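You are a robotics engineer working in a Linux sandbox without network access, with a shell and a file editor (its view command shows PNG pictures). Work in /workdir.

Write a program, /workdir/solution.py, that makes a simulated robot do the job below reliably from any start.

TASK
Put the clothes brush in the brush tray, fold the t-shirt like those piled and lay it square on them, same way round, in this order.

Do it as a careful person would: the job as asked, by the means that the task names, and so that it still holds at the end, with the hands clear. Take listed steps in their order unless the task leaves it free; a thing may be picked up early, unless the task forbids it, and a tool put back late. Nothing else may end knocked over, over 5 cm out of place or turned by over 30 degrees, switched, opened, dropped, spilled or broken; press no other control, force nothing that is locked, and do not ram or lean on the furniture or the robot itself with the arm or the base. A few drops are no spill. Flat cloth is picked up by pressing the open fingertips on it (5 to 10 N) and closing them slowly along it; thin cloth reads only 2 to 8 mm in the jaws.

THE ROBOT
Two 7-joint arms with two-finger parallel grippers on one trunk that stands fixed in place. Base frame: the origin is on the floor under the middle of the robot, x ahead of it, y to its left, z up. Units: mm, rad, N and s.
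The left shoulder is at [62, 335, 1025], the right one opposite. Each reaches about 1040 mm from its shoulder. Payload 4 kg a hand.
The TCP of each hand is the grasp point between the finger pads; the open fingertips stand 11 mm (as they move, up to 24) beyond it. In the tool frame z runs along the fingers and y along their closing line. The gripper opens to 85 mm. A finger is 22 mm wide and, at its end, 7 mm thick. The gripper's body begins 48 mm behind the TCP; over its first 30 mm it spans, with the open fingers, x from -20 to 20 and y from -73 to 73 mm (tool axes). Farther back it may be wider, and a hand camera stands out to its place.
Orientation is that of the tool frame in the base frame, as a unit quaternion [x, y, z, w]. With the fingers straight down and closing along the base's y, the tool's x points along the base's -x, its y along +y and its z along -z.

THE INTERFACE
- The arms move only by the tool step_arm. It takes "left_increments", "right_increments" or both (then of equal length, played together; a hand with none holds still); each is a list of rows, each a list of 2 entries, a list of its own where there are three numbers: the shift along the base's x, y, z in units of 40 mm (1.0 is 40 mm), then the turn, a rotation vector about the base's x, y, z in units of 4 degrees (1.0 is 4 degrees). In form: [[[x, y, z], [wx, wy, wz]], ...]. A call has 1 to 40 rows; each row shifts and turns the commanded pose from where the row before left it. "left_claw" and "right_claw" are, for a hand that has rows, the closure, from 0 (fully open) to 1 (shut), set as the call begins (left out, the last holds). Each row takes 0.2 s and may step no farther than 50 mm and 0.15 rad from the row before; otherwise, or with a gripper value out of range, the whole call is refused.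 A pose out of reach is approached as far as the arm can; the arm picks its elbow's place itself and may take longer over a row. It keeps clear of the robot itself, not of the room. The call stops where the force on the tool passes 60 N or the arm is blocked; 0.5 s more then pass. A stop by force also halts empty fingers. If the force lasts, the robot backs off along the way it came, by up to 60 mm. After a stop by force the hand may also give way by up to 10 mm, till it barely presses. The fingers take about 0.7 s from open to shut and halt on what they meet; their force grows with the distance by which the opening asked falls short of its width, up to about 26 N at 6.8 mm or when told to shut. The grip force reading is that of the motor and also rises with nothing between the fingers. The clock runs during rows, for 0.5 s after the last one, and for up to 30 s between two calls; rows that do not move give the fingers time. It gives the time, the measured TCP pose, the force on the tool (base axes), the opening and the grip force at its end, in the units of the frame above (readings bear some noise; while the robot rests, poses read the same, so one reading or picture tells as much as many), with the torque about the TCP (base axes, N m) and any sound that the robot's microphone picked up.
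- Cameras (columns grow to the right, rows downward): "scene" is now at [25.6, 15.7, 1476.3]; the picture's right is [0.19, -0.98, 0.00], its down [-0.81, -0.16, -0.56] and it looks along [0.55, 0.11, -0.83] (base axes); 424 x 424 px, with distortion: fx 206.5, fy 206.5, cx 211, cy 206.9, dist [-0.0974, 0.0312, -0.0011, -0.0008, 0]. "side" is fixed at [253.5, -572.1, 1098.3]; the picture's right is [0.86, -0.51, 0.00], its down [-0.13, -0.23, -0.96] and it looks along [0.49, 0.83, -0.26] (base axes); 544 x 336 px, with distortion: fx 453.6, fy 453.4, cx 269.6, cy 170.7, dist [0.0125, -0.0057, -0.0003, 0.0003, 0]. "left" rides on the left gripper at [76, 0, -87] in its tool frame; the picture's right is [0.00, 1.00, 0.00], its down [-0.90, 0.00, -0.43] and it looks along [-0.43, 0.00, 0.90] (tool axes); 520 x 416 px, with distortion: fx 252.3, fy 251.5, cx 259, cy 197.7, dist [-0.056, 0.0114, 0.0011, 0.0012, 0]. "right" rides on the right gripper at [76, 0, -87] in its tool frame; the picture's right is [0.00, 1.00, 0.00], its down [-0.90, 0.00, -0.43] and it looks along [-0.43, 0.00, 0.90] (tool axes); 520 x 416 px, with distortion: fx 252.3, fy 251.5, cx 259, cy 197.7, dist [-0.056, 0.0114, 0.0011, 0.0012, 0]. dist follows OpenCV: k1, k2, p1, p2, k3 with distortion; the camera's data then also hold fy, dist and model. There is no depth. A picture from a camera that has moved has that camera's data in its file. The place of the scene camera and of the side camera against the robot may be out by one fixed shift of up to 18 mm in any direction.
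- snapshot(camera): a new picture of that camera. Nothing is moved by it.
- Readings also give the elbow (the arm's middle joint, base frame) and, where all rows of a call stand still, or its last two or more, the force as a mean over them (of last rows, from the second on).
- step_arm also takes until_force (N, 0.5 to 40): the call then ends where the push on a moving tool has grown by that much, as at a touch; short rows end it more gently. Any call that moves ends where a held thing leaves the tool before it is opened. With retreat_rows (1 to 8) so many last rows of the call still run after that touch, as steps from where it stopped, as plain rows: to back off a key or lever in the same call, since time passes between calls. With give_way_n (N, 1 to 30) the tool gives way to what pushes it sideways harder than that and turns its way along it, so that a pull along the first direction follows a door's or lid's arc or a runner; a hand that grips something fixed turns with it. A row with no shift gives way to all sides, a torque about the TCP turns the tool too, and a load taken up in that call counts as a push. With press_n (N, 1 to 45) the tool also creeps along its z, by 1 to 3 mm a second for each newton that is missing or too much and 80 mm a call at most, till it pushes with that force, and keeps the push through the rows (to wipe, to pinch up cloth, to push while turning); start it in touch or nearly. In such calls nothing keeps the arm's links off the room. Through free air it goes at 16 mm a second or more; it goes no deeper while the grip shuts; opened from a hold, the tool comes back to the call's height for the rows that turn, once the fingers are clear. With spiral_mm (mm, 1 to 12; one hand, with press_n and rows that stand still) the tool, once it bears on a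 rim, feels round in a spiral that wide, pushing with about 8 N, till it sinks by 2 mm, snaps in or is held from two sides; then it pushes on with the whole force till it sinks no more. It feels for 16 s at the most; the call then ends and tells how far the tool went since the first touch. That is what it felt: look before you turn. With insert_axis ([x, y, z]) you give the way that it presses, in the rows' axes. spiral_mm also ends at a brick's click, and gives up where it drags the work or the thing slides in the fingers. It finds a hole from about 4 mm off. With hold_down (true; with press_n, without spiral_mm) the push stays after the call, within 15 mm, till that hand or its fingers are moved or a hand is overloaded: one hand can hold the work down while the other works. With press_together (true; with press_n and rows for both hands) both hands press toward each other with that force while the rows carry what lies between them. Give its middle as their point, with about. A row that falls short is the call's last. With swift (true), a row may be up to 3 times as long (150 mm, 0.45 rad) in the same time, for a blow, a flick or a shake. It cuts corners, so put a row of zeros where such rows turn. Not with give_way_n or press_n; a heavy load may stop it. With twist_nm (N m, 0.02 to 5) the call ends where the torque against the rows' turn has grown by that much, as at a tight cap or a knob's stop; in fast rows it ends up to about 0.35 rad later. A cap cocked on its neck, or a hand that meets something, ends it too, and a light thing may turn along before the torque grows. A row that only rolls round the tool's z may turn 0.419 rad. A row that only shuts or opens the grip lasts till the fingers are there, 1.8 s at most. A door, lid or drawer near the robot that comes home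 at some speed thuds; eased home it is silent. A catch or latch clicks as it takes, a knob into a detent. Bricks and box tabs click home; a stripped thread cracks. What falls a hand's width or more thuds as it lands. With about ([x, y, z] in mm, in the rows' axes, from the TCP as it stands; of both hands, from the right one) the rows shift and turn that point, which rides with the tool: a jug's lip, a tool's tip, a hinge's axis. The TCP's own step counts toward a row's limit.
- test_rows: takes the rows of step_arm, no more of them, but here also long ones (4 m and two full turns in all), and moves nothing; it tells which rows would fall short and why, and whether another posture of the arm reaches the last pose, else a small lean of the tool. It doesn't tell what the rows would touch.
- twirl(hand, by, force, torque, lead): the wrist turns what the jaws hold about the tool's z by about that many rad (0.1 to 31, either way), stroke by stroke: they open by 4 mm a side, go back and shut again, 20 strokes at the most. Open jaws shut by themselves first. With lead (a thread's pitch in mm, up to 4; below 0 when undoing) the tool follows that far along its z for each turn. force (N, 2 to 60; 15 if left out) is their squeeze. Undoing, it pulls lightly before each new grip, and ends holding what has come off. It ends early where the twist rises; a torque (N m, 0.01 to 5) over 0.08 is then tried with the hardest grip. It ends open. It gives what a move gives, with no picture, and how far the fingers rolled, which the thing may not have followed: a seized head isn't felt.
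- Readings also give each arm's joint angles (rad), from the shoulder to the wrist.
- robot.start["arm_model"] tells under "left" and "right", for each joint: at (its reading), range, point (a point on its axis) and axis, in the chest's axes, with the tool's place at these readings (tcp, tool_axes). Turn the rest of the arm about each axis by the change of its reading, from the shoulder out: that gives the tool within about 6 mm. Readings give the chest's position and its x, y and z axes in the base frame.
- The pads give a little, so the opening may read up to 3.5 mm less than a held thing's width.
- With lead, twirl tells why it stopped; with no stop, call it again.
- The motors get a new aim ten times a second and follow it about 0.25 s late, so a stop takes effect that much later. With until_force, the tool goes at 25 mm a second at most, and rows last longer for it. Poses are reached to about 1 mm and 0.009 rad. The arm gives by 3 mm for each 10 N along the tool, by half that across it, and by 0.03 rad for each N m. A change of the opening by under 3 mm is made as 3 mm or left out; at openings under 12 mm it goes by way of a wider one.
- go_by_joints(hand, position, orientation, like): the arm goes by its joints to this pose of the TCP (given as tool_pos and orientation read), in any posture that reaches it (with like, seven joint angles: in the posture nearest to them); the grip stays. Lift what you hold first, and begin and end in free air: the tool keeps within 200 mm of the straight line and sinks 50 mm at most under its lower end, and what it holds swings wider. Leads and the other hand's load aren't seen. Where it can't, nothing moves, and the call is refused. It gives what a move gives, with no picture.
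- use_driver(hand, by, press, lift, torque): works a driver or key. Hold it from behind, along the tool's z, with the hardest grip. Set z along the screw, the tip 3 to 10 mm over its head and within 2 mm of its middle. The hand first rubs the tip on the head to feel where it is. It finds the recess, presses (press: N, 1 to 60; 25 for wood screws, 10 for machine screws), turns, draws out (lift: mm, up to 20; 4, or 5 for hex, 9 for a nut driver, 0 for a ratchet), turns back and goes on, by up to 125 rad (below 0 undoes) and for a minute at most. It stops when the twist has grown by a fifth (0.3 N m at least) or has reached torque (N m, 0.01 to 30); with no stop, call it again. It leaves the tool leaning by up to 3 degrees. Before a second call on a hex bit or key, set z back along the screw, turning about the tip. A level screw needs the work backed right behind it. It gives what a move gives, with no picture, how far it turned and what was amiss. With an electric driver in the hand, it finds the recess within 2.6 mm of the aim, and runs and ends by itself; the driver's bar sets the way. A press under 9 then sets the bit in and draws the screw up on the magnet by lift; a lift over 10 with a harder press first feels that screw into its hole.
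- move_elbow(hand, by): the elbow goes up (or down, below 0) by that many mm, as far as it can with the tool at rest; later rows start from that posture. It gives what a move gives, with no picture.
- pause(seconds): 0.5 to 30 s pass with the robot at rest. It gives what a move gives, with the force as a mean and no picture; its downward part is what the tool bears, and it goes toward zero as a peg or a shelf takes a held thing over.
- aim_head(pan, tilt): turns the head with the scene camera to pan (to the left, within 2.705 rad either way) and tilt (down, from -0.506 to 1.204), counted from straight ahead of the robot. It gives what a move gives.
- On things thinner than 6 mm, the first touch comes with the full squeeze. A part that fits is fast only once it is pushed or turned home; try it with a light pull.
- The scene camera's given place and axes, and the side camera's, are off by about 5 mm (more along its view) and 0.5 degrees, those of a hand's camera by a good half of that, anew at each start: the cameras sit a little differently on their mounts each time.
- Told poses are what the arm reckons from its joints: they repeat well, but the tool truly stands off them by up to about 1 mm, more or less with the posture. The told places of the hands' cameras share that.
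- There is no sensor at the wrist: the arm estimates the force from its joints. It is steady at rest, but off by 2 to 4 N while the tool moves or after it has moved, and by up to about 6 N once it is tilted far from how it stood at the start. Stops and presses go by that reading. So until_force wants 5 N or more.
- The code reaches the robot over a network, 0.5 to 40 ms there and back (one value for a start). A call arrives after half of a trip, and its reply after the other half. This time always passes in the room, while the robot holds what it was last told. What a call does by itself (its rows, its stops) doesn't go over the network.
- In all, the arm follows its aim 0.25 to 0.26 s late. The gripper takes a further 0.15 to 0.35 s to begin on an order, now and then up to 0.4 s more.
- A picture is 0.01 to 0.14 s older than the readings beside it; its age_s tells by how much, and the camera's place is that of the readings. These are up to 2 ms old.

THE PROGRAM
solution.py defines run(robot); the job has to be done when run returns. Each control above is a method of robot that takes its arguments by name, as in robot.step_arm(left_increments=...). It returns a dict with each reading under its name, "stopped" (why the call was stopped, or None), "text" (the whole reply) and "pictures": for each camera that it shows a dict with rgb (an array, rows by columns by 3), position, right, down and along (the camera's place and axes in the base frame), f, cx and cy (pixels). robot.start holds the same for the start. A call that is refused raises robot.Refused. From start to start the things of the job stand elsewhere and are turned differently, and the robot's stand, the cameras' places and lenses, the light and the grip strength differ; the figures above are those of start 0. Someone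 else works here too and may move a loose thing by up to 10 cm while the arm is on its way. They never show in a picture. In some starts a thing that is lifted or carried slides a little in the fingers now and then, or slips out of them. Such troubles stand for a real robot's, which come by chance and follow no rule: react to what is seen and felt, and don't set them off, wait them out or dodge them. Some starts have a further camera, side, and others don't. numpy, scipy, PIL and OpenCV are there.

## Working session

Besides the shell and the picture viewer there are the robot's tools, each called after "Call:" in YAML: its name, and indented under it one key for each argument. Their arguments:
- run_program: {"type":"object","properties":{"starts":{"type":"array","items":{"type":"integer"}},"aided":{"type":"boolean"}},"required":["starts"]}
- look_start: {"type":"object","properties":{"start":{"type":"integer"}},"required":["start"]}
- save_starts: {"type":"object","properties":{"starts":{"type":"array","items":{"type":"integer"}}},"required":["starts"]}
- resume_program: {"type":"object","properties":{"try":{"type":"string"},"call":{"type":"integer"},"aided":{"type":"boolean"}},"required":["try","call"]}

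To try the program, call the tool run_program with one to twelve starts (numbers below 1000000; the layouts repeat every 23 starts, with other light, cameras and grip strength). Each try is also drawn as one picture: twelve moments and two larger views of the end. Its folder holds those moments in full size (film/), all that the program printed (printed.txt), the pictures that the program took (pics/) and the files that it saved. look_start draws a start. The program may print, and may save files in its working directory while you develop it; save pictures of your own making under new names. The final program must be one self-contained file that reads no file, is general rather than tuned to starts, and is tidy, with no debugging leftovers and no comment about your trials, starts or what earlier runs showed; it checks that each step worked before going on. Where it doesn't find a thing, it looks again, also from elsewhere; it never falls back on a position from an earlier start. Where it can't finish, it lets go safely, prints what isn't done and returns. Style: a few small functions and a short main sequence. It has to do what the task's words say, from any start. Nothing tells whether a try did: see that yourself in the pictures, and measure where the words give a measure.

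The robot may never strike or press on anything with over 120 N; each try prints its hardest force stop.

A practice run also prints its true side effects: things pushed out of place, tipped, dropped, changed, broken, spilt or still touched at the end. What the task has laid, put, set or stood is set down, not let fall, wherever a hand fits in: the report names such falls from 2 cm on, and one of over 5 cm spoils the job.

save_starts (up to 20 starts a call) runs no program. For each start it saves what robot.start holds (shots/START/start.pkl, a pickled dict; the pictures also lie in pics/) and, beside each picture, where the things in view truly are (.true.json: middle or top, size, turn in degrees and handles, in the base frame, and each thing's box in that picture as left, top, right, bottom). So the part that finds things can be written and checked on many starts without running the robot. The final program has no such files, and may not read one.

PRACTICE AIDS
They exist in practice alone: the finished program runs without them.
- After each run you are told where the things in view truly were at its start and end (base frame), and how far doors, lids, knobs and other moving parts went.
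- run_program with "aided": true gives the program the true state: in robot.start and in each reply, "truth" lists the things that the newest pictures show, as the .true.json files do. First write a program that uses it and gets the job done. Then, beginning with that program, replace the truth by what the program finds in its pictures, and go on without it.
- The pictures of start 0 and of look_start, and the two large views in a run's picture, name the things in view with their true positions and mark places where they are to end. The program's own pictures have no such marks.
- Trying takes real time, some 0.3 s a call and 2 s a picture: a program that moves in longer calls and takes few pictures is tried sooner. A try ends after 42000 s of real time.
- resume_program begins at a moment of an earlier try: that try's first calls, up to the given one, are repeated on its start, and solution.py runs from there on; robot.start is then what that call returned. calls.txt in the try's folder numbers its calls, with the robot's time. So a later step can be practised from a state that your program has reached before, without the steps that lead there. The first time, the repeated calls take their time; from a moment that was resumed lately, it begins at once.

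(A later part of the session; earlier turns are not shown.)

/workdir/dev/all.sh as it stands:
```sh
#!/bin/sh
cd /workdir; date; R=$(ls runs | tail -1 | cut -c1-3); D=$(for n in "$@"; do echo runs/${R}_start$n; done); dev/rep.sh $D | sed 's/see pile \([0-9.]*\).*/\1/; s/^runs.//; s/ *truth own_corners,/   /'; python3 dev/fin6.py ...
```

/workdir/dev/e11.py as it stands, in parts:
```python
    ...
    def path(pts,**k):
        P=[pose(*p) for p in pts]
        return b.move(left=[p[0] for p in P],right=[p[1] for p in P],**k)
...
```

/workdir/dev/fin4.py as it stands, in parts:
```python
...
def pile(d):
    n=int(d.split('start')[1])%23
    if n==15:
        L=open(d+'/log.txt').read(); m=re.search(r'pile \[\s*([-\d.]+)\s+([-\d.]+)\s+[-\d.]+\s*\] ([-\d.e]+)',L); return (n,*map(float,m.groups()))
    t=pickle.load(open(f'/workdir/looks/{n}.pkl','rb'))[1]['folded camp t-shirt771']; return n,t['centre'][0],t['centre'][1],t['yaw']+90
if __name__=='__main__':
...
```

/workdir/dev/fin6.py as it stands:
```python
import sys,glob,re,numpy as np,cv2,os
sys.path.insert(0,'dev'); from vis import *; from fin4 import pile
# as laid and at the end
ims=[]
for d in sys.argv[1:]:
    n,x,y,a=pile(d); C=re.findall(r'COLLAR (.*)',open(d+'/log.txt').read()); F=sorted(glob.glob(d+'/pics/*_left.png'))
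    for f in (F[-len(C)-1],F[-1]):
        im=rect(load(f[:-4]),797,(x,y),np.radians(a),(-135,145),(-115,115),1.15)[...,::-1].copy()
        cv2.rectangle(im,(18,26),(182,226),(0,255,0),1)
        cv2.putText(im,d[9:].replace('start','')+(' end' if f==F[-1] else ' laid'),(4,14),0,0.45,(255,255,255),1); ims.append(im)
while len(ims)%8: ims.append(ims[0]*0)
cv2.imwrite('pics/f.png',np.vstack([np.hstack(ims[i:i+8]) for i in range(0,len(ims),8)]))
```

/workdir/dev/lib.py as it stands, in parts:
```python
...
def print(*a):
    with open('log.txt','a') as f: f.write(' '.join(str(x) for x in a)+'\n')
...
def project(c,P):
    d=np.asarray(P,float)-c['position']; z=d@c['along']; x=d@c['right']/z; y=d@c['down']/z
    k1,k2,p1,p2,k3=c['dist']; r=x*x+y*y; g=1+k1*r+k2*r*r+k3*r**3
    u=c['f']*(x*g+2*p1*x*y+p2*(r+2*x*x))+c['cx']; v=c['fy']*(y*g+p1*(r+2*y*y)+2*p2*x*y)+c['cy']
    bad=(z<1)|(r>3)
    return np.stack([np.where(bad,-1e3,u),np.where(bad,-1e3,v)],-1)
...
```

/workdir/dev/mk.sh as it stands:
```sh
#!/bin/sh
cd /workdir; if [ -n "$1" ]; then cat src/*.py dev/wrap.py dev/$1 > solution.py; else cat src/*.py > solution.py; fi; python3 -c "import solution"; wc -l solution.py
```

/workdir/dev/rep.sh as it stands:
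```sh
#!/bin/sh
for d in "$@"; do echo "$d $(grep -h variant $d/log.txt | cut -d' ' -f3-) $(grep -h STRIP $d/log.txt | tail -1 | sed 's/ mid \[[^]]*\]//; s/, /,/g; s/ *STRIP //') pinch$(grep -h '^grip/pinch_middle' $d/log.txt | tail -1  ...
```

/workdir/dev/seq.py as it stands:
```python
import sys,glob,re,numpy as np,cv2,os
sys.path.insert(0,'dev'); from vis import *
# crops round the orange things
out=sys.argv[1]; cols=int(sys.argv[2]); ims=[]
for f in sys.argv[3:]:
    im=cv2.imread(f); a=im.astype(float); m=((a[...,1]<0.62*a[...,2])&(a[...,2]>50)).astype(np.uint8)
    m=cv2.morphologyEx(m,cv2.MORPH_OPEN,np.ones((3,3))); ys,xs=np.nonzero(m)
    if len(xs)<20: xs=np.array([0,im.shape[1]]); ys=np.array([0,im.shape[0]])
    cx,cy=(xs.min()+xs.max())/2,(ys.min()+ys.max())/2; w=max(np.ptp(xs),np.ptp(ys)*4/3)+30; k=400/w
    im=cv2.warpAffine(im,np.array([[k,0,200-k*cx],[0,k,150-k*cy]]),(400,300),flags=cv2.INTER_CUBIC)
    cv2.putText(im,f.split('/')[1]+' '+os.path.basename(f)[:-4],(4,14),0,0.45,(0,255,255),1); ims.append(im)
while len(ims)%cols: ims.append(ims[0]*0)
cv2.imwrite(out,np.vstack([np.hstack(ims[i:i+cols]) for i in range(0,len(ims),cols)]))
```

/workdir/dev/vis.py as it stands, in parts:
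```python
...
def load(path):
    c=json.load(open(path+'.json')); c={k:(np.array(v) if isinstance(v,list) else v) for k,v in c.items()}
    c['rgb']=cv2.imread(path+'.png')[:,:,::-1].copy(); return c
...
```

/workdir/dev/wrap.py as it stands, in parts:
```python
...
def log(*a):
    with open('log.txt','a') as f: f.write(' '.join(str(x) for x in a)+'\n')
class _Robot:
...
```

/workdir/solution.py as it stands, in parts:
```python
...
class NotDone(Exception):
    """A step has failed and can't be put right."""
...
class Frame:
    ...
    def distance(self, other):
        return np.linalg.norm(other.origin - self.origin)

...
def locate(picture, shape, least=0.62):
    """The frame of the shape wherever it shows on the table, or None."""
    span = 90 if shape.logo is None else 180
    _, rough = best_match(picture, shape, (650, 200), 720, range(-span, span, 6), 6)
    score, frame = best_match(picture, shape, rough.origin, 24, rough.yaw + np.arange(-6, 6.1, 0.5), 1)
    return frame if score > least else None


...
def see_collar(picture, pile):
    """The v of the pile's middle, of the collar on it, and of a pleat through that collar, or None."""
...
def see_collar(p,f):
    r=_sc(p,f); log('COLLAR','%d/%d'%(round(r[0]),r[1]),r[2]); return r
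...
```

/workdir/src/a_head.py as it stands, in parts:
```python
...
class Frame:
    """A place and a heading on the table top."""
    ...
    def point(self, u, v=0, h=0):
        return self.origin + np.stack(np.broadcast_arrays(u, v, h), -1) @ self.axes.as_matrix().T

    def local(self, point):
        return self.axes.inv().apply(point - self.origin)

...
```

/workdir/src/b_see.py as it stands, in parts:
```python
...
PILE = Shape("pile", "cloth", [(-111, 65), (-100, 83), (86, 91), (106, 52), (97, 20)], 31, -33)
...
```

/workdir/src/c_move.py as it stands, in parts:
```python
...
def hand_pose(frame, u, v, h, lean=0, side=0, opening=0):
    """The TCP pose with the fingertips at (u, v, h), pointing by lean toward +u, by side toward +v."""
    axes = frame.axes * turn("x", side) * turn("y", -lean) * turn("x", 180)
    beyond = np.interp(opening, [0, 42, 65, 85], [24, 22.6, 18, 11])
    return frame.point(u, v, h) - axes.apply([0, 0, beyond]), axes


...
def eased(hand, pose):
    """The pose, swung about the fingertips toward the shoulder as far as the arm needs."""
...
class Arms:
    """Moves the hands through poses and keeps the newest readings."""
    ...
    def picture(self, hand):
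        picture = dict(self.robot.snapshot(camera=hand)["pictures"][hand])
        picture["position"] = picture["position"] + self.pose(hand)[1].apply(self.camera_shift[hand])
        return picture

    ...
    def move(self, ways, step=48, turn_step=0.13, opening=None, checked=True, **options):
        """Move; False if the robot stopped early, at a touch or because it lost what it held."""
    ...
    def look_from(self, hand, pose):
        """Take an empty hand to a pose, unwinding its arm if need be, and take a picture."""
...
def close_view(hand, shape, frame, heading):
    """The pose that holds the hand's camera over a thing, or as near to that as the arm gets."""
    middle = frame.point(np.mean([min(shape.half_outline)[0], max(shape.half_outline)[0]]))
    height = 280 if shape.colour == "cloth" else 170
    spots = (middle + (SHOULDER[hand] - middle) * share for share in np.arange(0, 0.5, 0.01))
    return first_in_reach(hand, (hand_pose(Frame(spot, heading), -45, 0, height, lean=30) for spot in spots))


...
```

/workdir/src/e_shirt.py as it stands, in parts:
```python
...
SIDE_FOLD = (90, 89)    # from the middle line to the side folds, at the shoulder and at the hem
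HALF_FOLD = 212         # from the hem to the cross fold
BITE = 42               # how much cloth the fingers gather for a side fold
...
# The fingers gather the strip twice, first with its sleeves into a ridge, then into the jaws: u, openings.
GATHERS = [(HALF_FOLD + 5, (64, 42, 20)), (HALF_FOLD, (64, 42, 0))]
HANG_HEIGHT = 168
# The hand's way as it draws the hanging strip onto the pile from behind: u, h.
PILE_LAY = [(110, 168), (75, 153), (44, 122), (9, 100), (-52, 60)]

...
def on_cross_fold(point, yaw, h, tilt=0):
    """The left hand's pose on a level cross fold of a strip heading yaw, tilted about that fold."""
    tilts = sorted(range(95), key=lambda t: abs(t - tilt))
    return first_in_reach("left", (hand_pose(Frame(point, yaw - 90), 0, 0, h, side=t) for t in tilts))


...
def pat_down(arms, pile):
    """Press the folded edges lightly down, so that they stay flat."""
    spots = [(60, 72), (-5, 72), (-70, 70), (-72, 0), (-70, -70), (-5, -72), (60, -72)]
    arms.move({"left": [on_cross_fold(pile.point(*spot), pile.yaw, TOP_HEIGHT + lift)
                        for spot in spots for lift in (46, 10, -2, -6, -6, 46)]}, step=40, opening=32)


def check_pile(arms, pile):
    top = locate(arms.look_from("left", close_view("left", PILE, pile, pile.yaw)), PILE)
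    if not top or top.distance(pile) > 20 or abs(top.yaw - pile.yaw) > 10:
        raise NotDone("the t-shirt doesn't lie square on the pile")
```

```bash
cd /workdir && dev/all.sh 17 70 71 72 75 76 78 80 81 82 84 88; grep -c "^grip/pinch_side" runs/043*/log.txt | grep -v ':1'; grep -c "^grip/pick_brush" runs/043*/log.txt | grep -v ':1'
```

```text
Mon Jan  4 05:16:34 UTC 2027
043_start17 - w [161,162,166,168,169,169,168] u 2 440 logo 3.1 flaps [[3,3,2],[5,-16,1],[347,58,6],[337,-72,1],[430,9,2]] 761.0 pinch w7.7 
   [[83,14,55],[86,-5,62],[25,64,56],[15,-60,44]] neck,[100,1,62] centre,[-12,7,55] 823.0 0.25  -1/-8 -5; -5/-13; 6/2;   0.87
043_start70 - w [165,169,173,172,169,169,169] u 0 443 logo 6.5 flaps [[5,6,2],[4,-19,1],[349,61,8],[339,-81,1],[432,3,2]] 761.0 pinch w8.1 
   [[84,2,67],[99,-6,56],[17,59,58],[14,-75,43]] neck,[98,-1,67] centre,[-12,0,56] 817.0 0.24  -1/-2;   0.84
043_start71 - w [174,173,178,177,172,172,174] u -2 446 logo 5.3 flaps [[4,5,2],[1,-25,1],[348,59,10],[334,-78,1],[430,1,2]] 762.0 pinch w7.5 
   [[95,1,59],[111,-19,54],[19,55,60],[9,-77,48]] neck,[99,-2,62] centre,[-10,-2,55] 812.0 0.26  -3/-2;   0.71
043_start72 - w [173,172,172,174,174,172,172] u 0 444 logo 1.3 flaps [[1,11,2],[1,-22,2],[344,63,12],[337,-68,1],[427,9,2]] 762.0 pinch w8.1 
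   [[106,22,69],[122,-18,54],[20,65,59],[12,-60,47]] neck,[100,7,74] centre,[-4,6,58] 826.0 0.23  0/-8; 1/2;   0.78
043_start75 - w [172,174,175,176,171,174,173] u -2 479 logo 1.6 flaps [[5,9,2],[2,-21,1],[342,53,5],[344,-71,1],[431,5,2]] 763.0 pinch w8.7 
   [[85,16,63],[114,5,56],[20,58,57],[21,-65,44]] neck,[102,3,62] centre,[-8,4,55] 818.0 0.25  -1/-6;   0.82
043_start76 - w [167,167,168,170,170,171,170] u 2 479 logo 0.1 flaps [[8,6,2],[5,-21,1],[348,65,11],[343,-70,1],[432,-2,2]] 761.0 pinch w7.9 
   [[84,0,60],[87,-17,57],[27,69,55],[37,-57,48]] neck,[102,-1,43] centre,[-6,3,55] 817.0 0.25  1/12 12.0; -1/3 3.0; 2/-1;   0.86
043_start78 - w [172,171,173,173,171,171,170] u 2 479 logo 2.7 flaps [[4,12,2],[4,-23,1],[346,58,12],[337,-74,1],[431,4,2]] 761.0 pinch w7.8 
   [[116,8,57],[137,-68,37],[9,64,59],[25,-67,53]] neck,[96,15,61] centre,[1,-2,53] 811.0 0.26  5/30 30.0; 2/17 17.5; 1/6;   0.74
043_start80 - w [167,169,173,175,172,175,174] u 1 479 logo 1.5 flaps [[10,6,2],[4,-21,2],[346,59,10],[347,-66,1],[433,-6,2]] 762.0 pinch w7.1 
   [[96,16,60],[114,-11,53],[20,59,57],[40,-61,50]] neck,[109,-8,58] centre,[-1,-2,56] 816.0 0.26  1/-10 -28; -2/-6;   0.78
043_start81 - w [169,173,173,176,174,174,174] u -3 444 logo 1.0 flaps [[8,5,2],[3,-17,1],[346,65,10],[340,-70,1],[431,-2,2]] 763.0 pinch w7.8 
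   [[95,27,59],[101,-5,56],[24,67,60],[25,-65,49]] neck,[107,0,58] centre,[-4,4,55] 817.0 0.25  -7/-15 -15; 9/9;   0.75
043_start82 - w [170,171,173,173,170,172,171] u -1 443 logo 3.4 flaps [[2,8,2],[-1,-29,2],[344,60,9],[334,-71,1],[427,2,2]] 766.0 pinch w7.5 
   [[95,6,51],[107,-12,66],[16,59,55],[13,-65,44]] neck,[98,1,70] centre,[-8,2,56] 820.0 0.24  4/2;   0.82
043_start84 - w [171,171,174,174,172,173,171] u 1 441 logo 1.0 flaps [[2,17,2],[7,-19,1],[344,60,9],[342,-66,1],[430,8,2]] 762.0 pinch w6.8 
   [[108,5,58],[111,6,51],[24,57,56],[41,-53,45]] neck,[109,7,61] centre,[3,1,55] 815.0 0.26  7/13 13.0; 9/21; 1/3;   0.79
043_start88 - w [160,166,169,171,170,169,169] u 4 479 logo 1.4 flaps [[7,4,2],[0,-14,2],[342,64,10],[337,-68,1],[428,-2,2]] 762.0 pinch w6.8 
   [[95,4,67],[110,8,58],[15,59,55],[18,-63,53]] neck,[99,-2,68] centre,[-8,3,54] 816.0 0.25  -6/-10; 0/0;   0.83
runs/043_start17/log.txt:2
```

View /workdir/pics/f.png

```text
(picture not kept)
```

```bash
cd /workdir && cat > dev/x4.py <<'E'
def tr(tag,F):
    t=_G['cloth']; log('  T',tag,t['top_z'],F.local(np.array(t['own_corners']+[t['neck'],t['centre']])).round().astype(int).tolist())
def side_views(arms,pile):
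    for head in (0,80):
        F=Frame(pile.origin,pile.yaw+head)
        arms.move({'left':[eased('left',hand_pose(F,-130,0,170,lean=62))]},opening=85); arms.picture('left')
def run(robot):
    r=_Robot(robot); arms=Arms(r); pile=Frame((650,598),27)
    side_views(arms,pile); tr('start',pile)
    for spots,h in (([(85,0)],51),([(45,0),(0,0)],51),([(-85,0)],51),([(-85,-38)],51),([(-85,38)],51),([(-40,-72),(28,-72)],51),([(-40,72),(28,72)],51),([(-45,-36),(15,-36),(75,-40)],51),([(75,40),(15,36),(-45,36)],51)):
        arms.move({"left": [on_cross_fold(pile.point(*spot), pile.yaw, h + lift) for spot in spots for lift in (52, 16, 4, 0, 0, 52)]}, step=40, opening=32)
        arms.picture('right'); tr(spots,pile)
    side_views(arms,pile)
    arms.look_from("left", close_view("left", PILE, pile, pile.yaw))
E
dev/mk.sh x4.py
```

```text
669 solution.py
```

Call:
resume_program:
  try: "043_start72"
  call: 93
  aided: true

```text
start 72: the program crashed; ended at 176 s after 1 calls; force stops 0; side effects: none; picture: runs/044_start72/film.png
truly, at the start (base frame, mm): clothes brush middle [636.0, -42.0, 754.0], turned 30.0 degrees; brush tray top [724.0, -218.0, 744.0], turned 23.0 degrees; orange camp t-shirt middle [757.0, 196.0, 742.0], its own corners (two of the hem, then the upper outer ends) [[501.0, 323.0, 742.0], [554.0, -5.0, 742.0], [910.0, -35.0, 743.0], [830.0, 463.0, 743.0]], the middle of its top edge [957.0, 228.0, 742.0], 100% lying open; brush tray middle [724.0, -218.0, 754.0], turned 23.0 degrees
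truly, at the end (base frame, mm): clothes brush middle [724.0, -219.0, 758.0], turned 22.0 degrees; brush tray top [724.0, -218.0, 744.0], turned 23.0 degrees; orange camp t-shirt middle [644.0, 602.0, 798.0], its own corners (two of the hem, then the upper outer ends) [[734.0, 666.0, 809.0], [767.0, 637.0, 794.0], [638.0, 665.0, 799.0], [688.0, 550.0, 787.0]], the middle of its top edge [736.0, 650.0, 814.0], 23% lying open; folded camp t-shirt middle [650.0, 598.0, 771.0], turned -63.0 degrees; folded camp t-shirt middle [652.0, 594.0, 750.0], turned -65.0 degrees; brush tray middle [724.0, -218.0, 754.0], turned 23.0 degrees
Traceback (most recent call last):
  File "solution.py", line 664, in run
    side_views(arms,pile); tr('start',pile)
    ~~~~~~~~~~^^^^^^^^^^^
  File "solution.py", line 661, in side_views
    arms.move({'left':[eased('left',hand_pose(F,-130,0,170,lean=62))]},opening=85); arms.picture('left')
    ~~~~~~~~~^^^^^^^^^^^^^^^^^^^^^^^^^^^^^^^^^^^^^^^^^^^^^^^^^^^^^^^^^^^^^^^^^^^^^
  File "solution.py", line 243, in move
    raise NotDone("an arm fell short of its pose")
<run_path>.NotDone: an arm fell short of its pose
```

```bash
cd /workdir && D=runs/$(ls runs | tail -1); grep "^  T" $D/log.txt; python3 dev/seq.py pics/c.png 3 $(ls $D/pics/*_left.png | tail -5)
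```

```text
(no output)
```

View /workdir/pics/c.png

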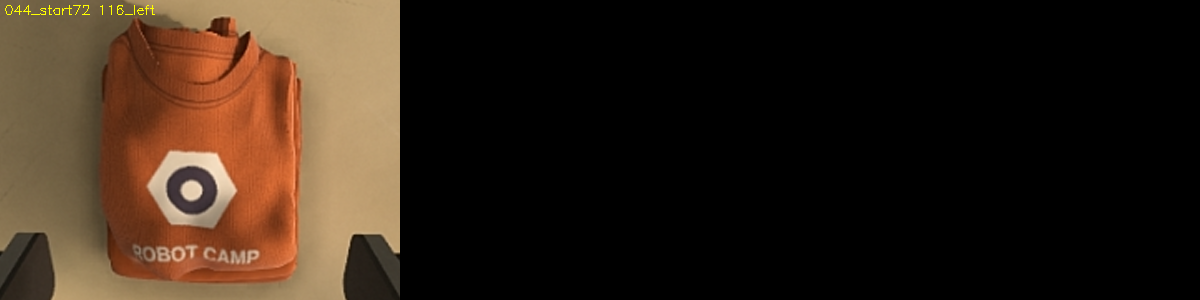

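```bash
cd /workdir && python3 - <<'E'
s=open('dev/x4.py').read()
a=s.index('def side_views'); b=s.index('def run')
s=s[:a]+'''def side_views(arms,pile):
    arms.move({'right':[hand_pose(Frame((680,330),85),0,0,90,lean=68)]},checked=False); arms.picture('right')
'''+s[b:]
open('dev/x4.py','w').write(s)
E
dev/mk.sh x4.py; cat > dev/sv.py <<'E'
import sys,glob,numpy as np,cv2
sys.path.insert(0,'dev'); from vis import *; from fin4 import pile
d=sys.argv[1]; _,x,y,a=pile(d); ims=[]
for f in sorted(glob.glob(d+'/pics/*_right.png')):
    c=load(f[:-4]); u,v=project(c,[x,y,790]).astype(int)
    ims.append(cv2.resize(c['rgb'][max(0,v-45):v+55,u-95:u+95,::-1],(532,280),interpolation=cv2.INTER_CUBIC))
ims=[ims[int(k)] for k in sys.argv[2:]]
while len(ims)%3: ims.append(ims[0]*0)
cv2.imwrite('pics/c.png',np.vstack([np.hstack(ims[i:i+3]) for i in range(0,len(ims),3)]))
E
```

```text
667 solution.py
```

Call:
resume_program:
  try: "043_start72"
  call: 93
  aided: true

```text
start 72: the program ran to its end; ended at 215 s after 24 calls; force stops 0; side effects: none; picture: runs/045_start72/film.png
truly, at the start (base frame, mm): clothes brush middle [636.0, -42.0, 754.0], turned 30.0 degrees; brush tray top [724.0, -218.0, 744.0], turned 23.0 degrees; orange camp t-shirt middle [757.0, 196.0, 742.0], its own corners (two of the hem, then the upper outer ends) [[501.0, 323.0, 742.0], [554.0, -5.0, 742.0], [910.0, -35.0, 743.0], [830.0, 463.0, 743.0]], the middle of its top edge [957.0, 228.0, 742.0], 100% lying open; brush tray middle [724.0, -218.0, 754.0], turned 23.0 degrees
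truly, at the end (base frame, mm): clothes brush middle [724.0, -219.0, 758.0], turned 22.0 degrees; brush tray top [724.0, -218.0, 744.0], turned 23.0 degrees; orange camp t-shirt middle [646.0, 603.0, 796.0], its own corners (two of the hem, then the upper outer ends) [[733.0, 668.0, 805.0], [766.0, 638.0, 796.0], [640.0, 667.0, 802.0], [692.0, 550.0, 787.0]], the middle of its top edge [738.0, 653.0, 807.0], 24% lying open; folded camp t-shirt middle [650.0, 598.0, 771.0], turned -63.0 degrees; folded camp t-shirt middle [652.0, 594.0, 750.0], turned -65.0 degrees
```

```bash
cd /workdir && D=runs/$(ls runs | tail -1); grep "^  T" $D/log.txt; python3 dev/sv.py $D 0 1 3 5 7 -1
```

```text
  T start 826.0 [[106, 22, 69], [122, -18, 54], [20, 65, 59], [12, -60, 47], [100, 7, 74], [-4, 6, 58]]
  T [(85, 0)] 826.0 [[106, 23, 68], [122, -18, 56], [21, 66, 59], [13, -60, 46], [101, 7, 69], [-3, 6, 58]]
  T [(45, 0), (0, 0)] 826.0 [[106, 22, 67], [122, -18, 56], [22, 65, 61], [14, -62, 47], [102, 6, 69], [-2, 5, 57]]
  T [(-85, 0)] 823.0 [[106, 22, 67], [122, -18, 56], [21, 65, 61], [14, -62, 46], [102, 6, 69], [-3, 6, 57]]
  T [(-85, -38)] 823.0 [[106, 22, 67], [122, -18, 56], [21, 65, 61], [14, -62, 46], [102, 6, 69], [-2, 5, 57]]
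  T [(-85, 38)] 819.0 [[105, 23, 67], [122, -18, 56], [21, 65, 61], [14, -62, 46], [102, 6, 68], [-3, 5, 57]]
  T [(-40, -72), (28, -72)] 819.0 [[105, 23, 67], [122, -18, 56], [21, 65, 61], [14, -62, 46], [102, 6, 68], [-2, 4, 57]]
  T [(-40, 72), (28, 72)] 821.0 [[105, 24, 67], [122, -17, 56], [22, 66, 60], [14, -61, 47], [102, 9, 69], [-2, 7, 57]]
  T [(-45, -36), (15, -36), (75, -40)] 820.0 [[106, 22, 67], [121, -18, 56], [22, 64, 60], [15, -63, 47], [102, 6, 68], [-3, 6, 57]]
  T [(75, 40), (15, 36), (-45, 36)] 819.0 [[106, 25, 65], [122, -17, 56], [22, 66, 62], [16, -62, 47], [103, 9, 67], [-1, 6, 56]]
```

View /workdir/pics/c.png

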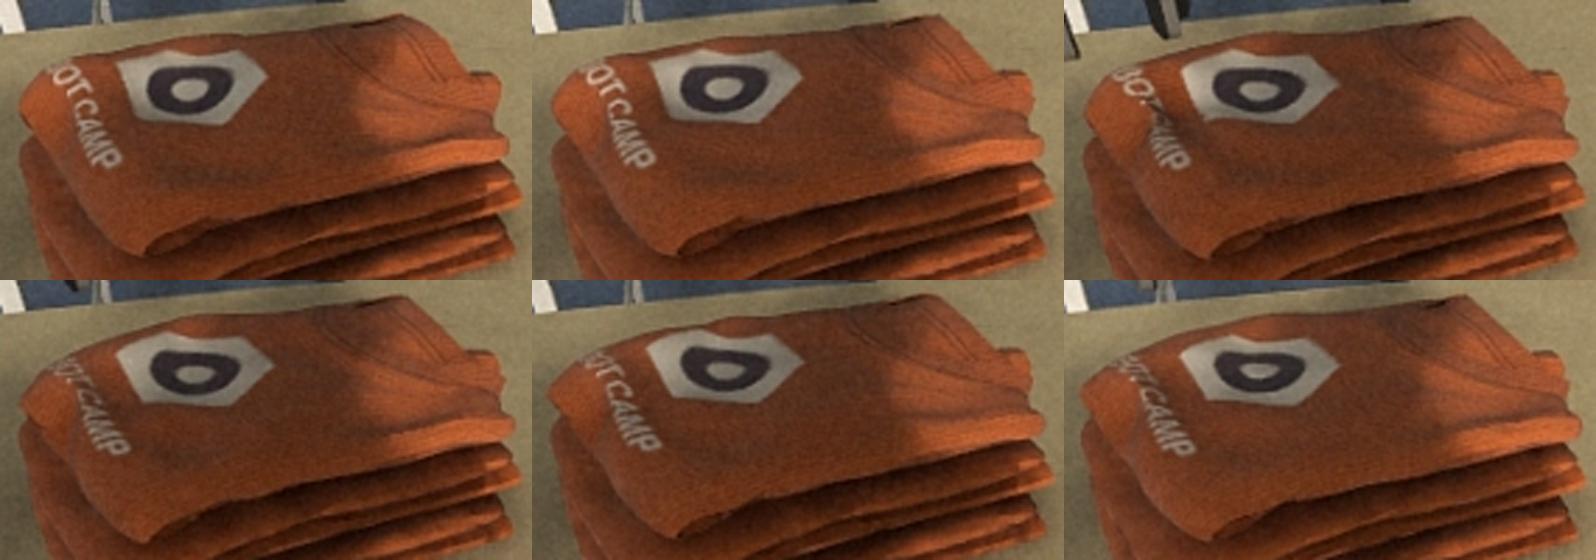

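```bash
cd /workdir && python3 - <<'E'
s=open('src/e_shirt.py').read()
s=s.replace("HALF_FOLD = 212","HALF_FOLD = 208").replace("HALF_FOLD + 5,","HALF_FOLD + 9,").replace("(9, 100), (-52, 60)]","(7, 100), (-57, 60)]")
s=s.replace("spots = [(60, 72), (-5, 72), (-70, 70), (-72, 0), (-70, -70), (-5, -72), (60, -72)]",
 "half = [(60, 72), (-5, 72), (-70, 70), (-84, 35)]\n    spots = [(78, 0), *half, (-80, 0), *((u, -v) for u, v in half[::-1])]")
a=s.index('def check_pile')
s=s[:a]+'''def check_pile(arms, pile):
    picture = arms.look_from("left", close_view("left", PILE, pile, pile.yaw))
    top = locate(picture, PILE)
    if not top or top.distance(pile) > 20 or abs(top.yaw - pile.yaw) > 10:
        raise NotDone("the t-shirt doesn't lie square on the pile")
    centre, collar, pleat = see_collar(picture, pile)
    if abs(collar - centre) > 15 or pleat is not None:
        raise NotDone("the t-shirt's collar is pleated or off the middle")


'''
open('src/e_shirt.py','w').write(s)
E
dev/mk.sh; awk 'length>118' solution.py; python3 -m pyflakes solution.py 2>&1 | head; python3 - <<'E'
import sys,glob,os; os.chdir('/workdir'); sys.path[:0]=['dev','.']
from vis import *; from fin4 import pile
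import solution as S
for d in sorted(glob.glob('runs/04[23]*')):
    _,x,y,a=pile(d); r=S.see_collar(load(sorted(glob.glob(d+'/pics/*_left.png'))[-1][:-4]),S.Frame((x,y),a)); print(d[5:],round(r[1]-r[0]),r[2],end='; ')
E
python3 - <<'E'
s=open('/workdir/dev/fin4.py').read()
a=s.index("    if n==15:"); b=s.index("    t=pickle")
s=s[:a]+"    if n==15: return n,715,646,20\n"+s[b:]
open('/workdir/dev/fin4.py','w').write(s)
E
```

```text
585 solution.py
python3.13: No module named pyflakes
042_start16 -2 None; 042_start17 16 None; 042_start20 0 None; 042_start21 3 None; 042_start22 8 None; 042_start3 -3 None; 042_start37 10 None; 042_start41 -3 None; 042_start44 6 None; 042_start51 -5 None; 042_start56 5 None; 042_start64 8 None; 043_start17 -2 None; 043_start70 1 None; 043_start71 1 None; 043_start72 2 None; 043_start75 -2 None; 043_start76 -3 None; 043_start78 10 None; 043_start80 -1 None; 043_start81 3 None; 043_start82 -2 None; 043_start84 2 None; 043_start88 1 None; 
```

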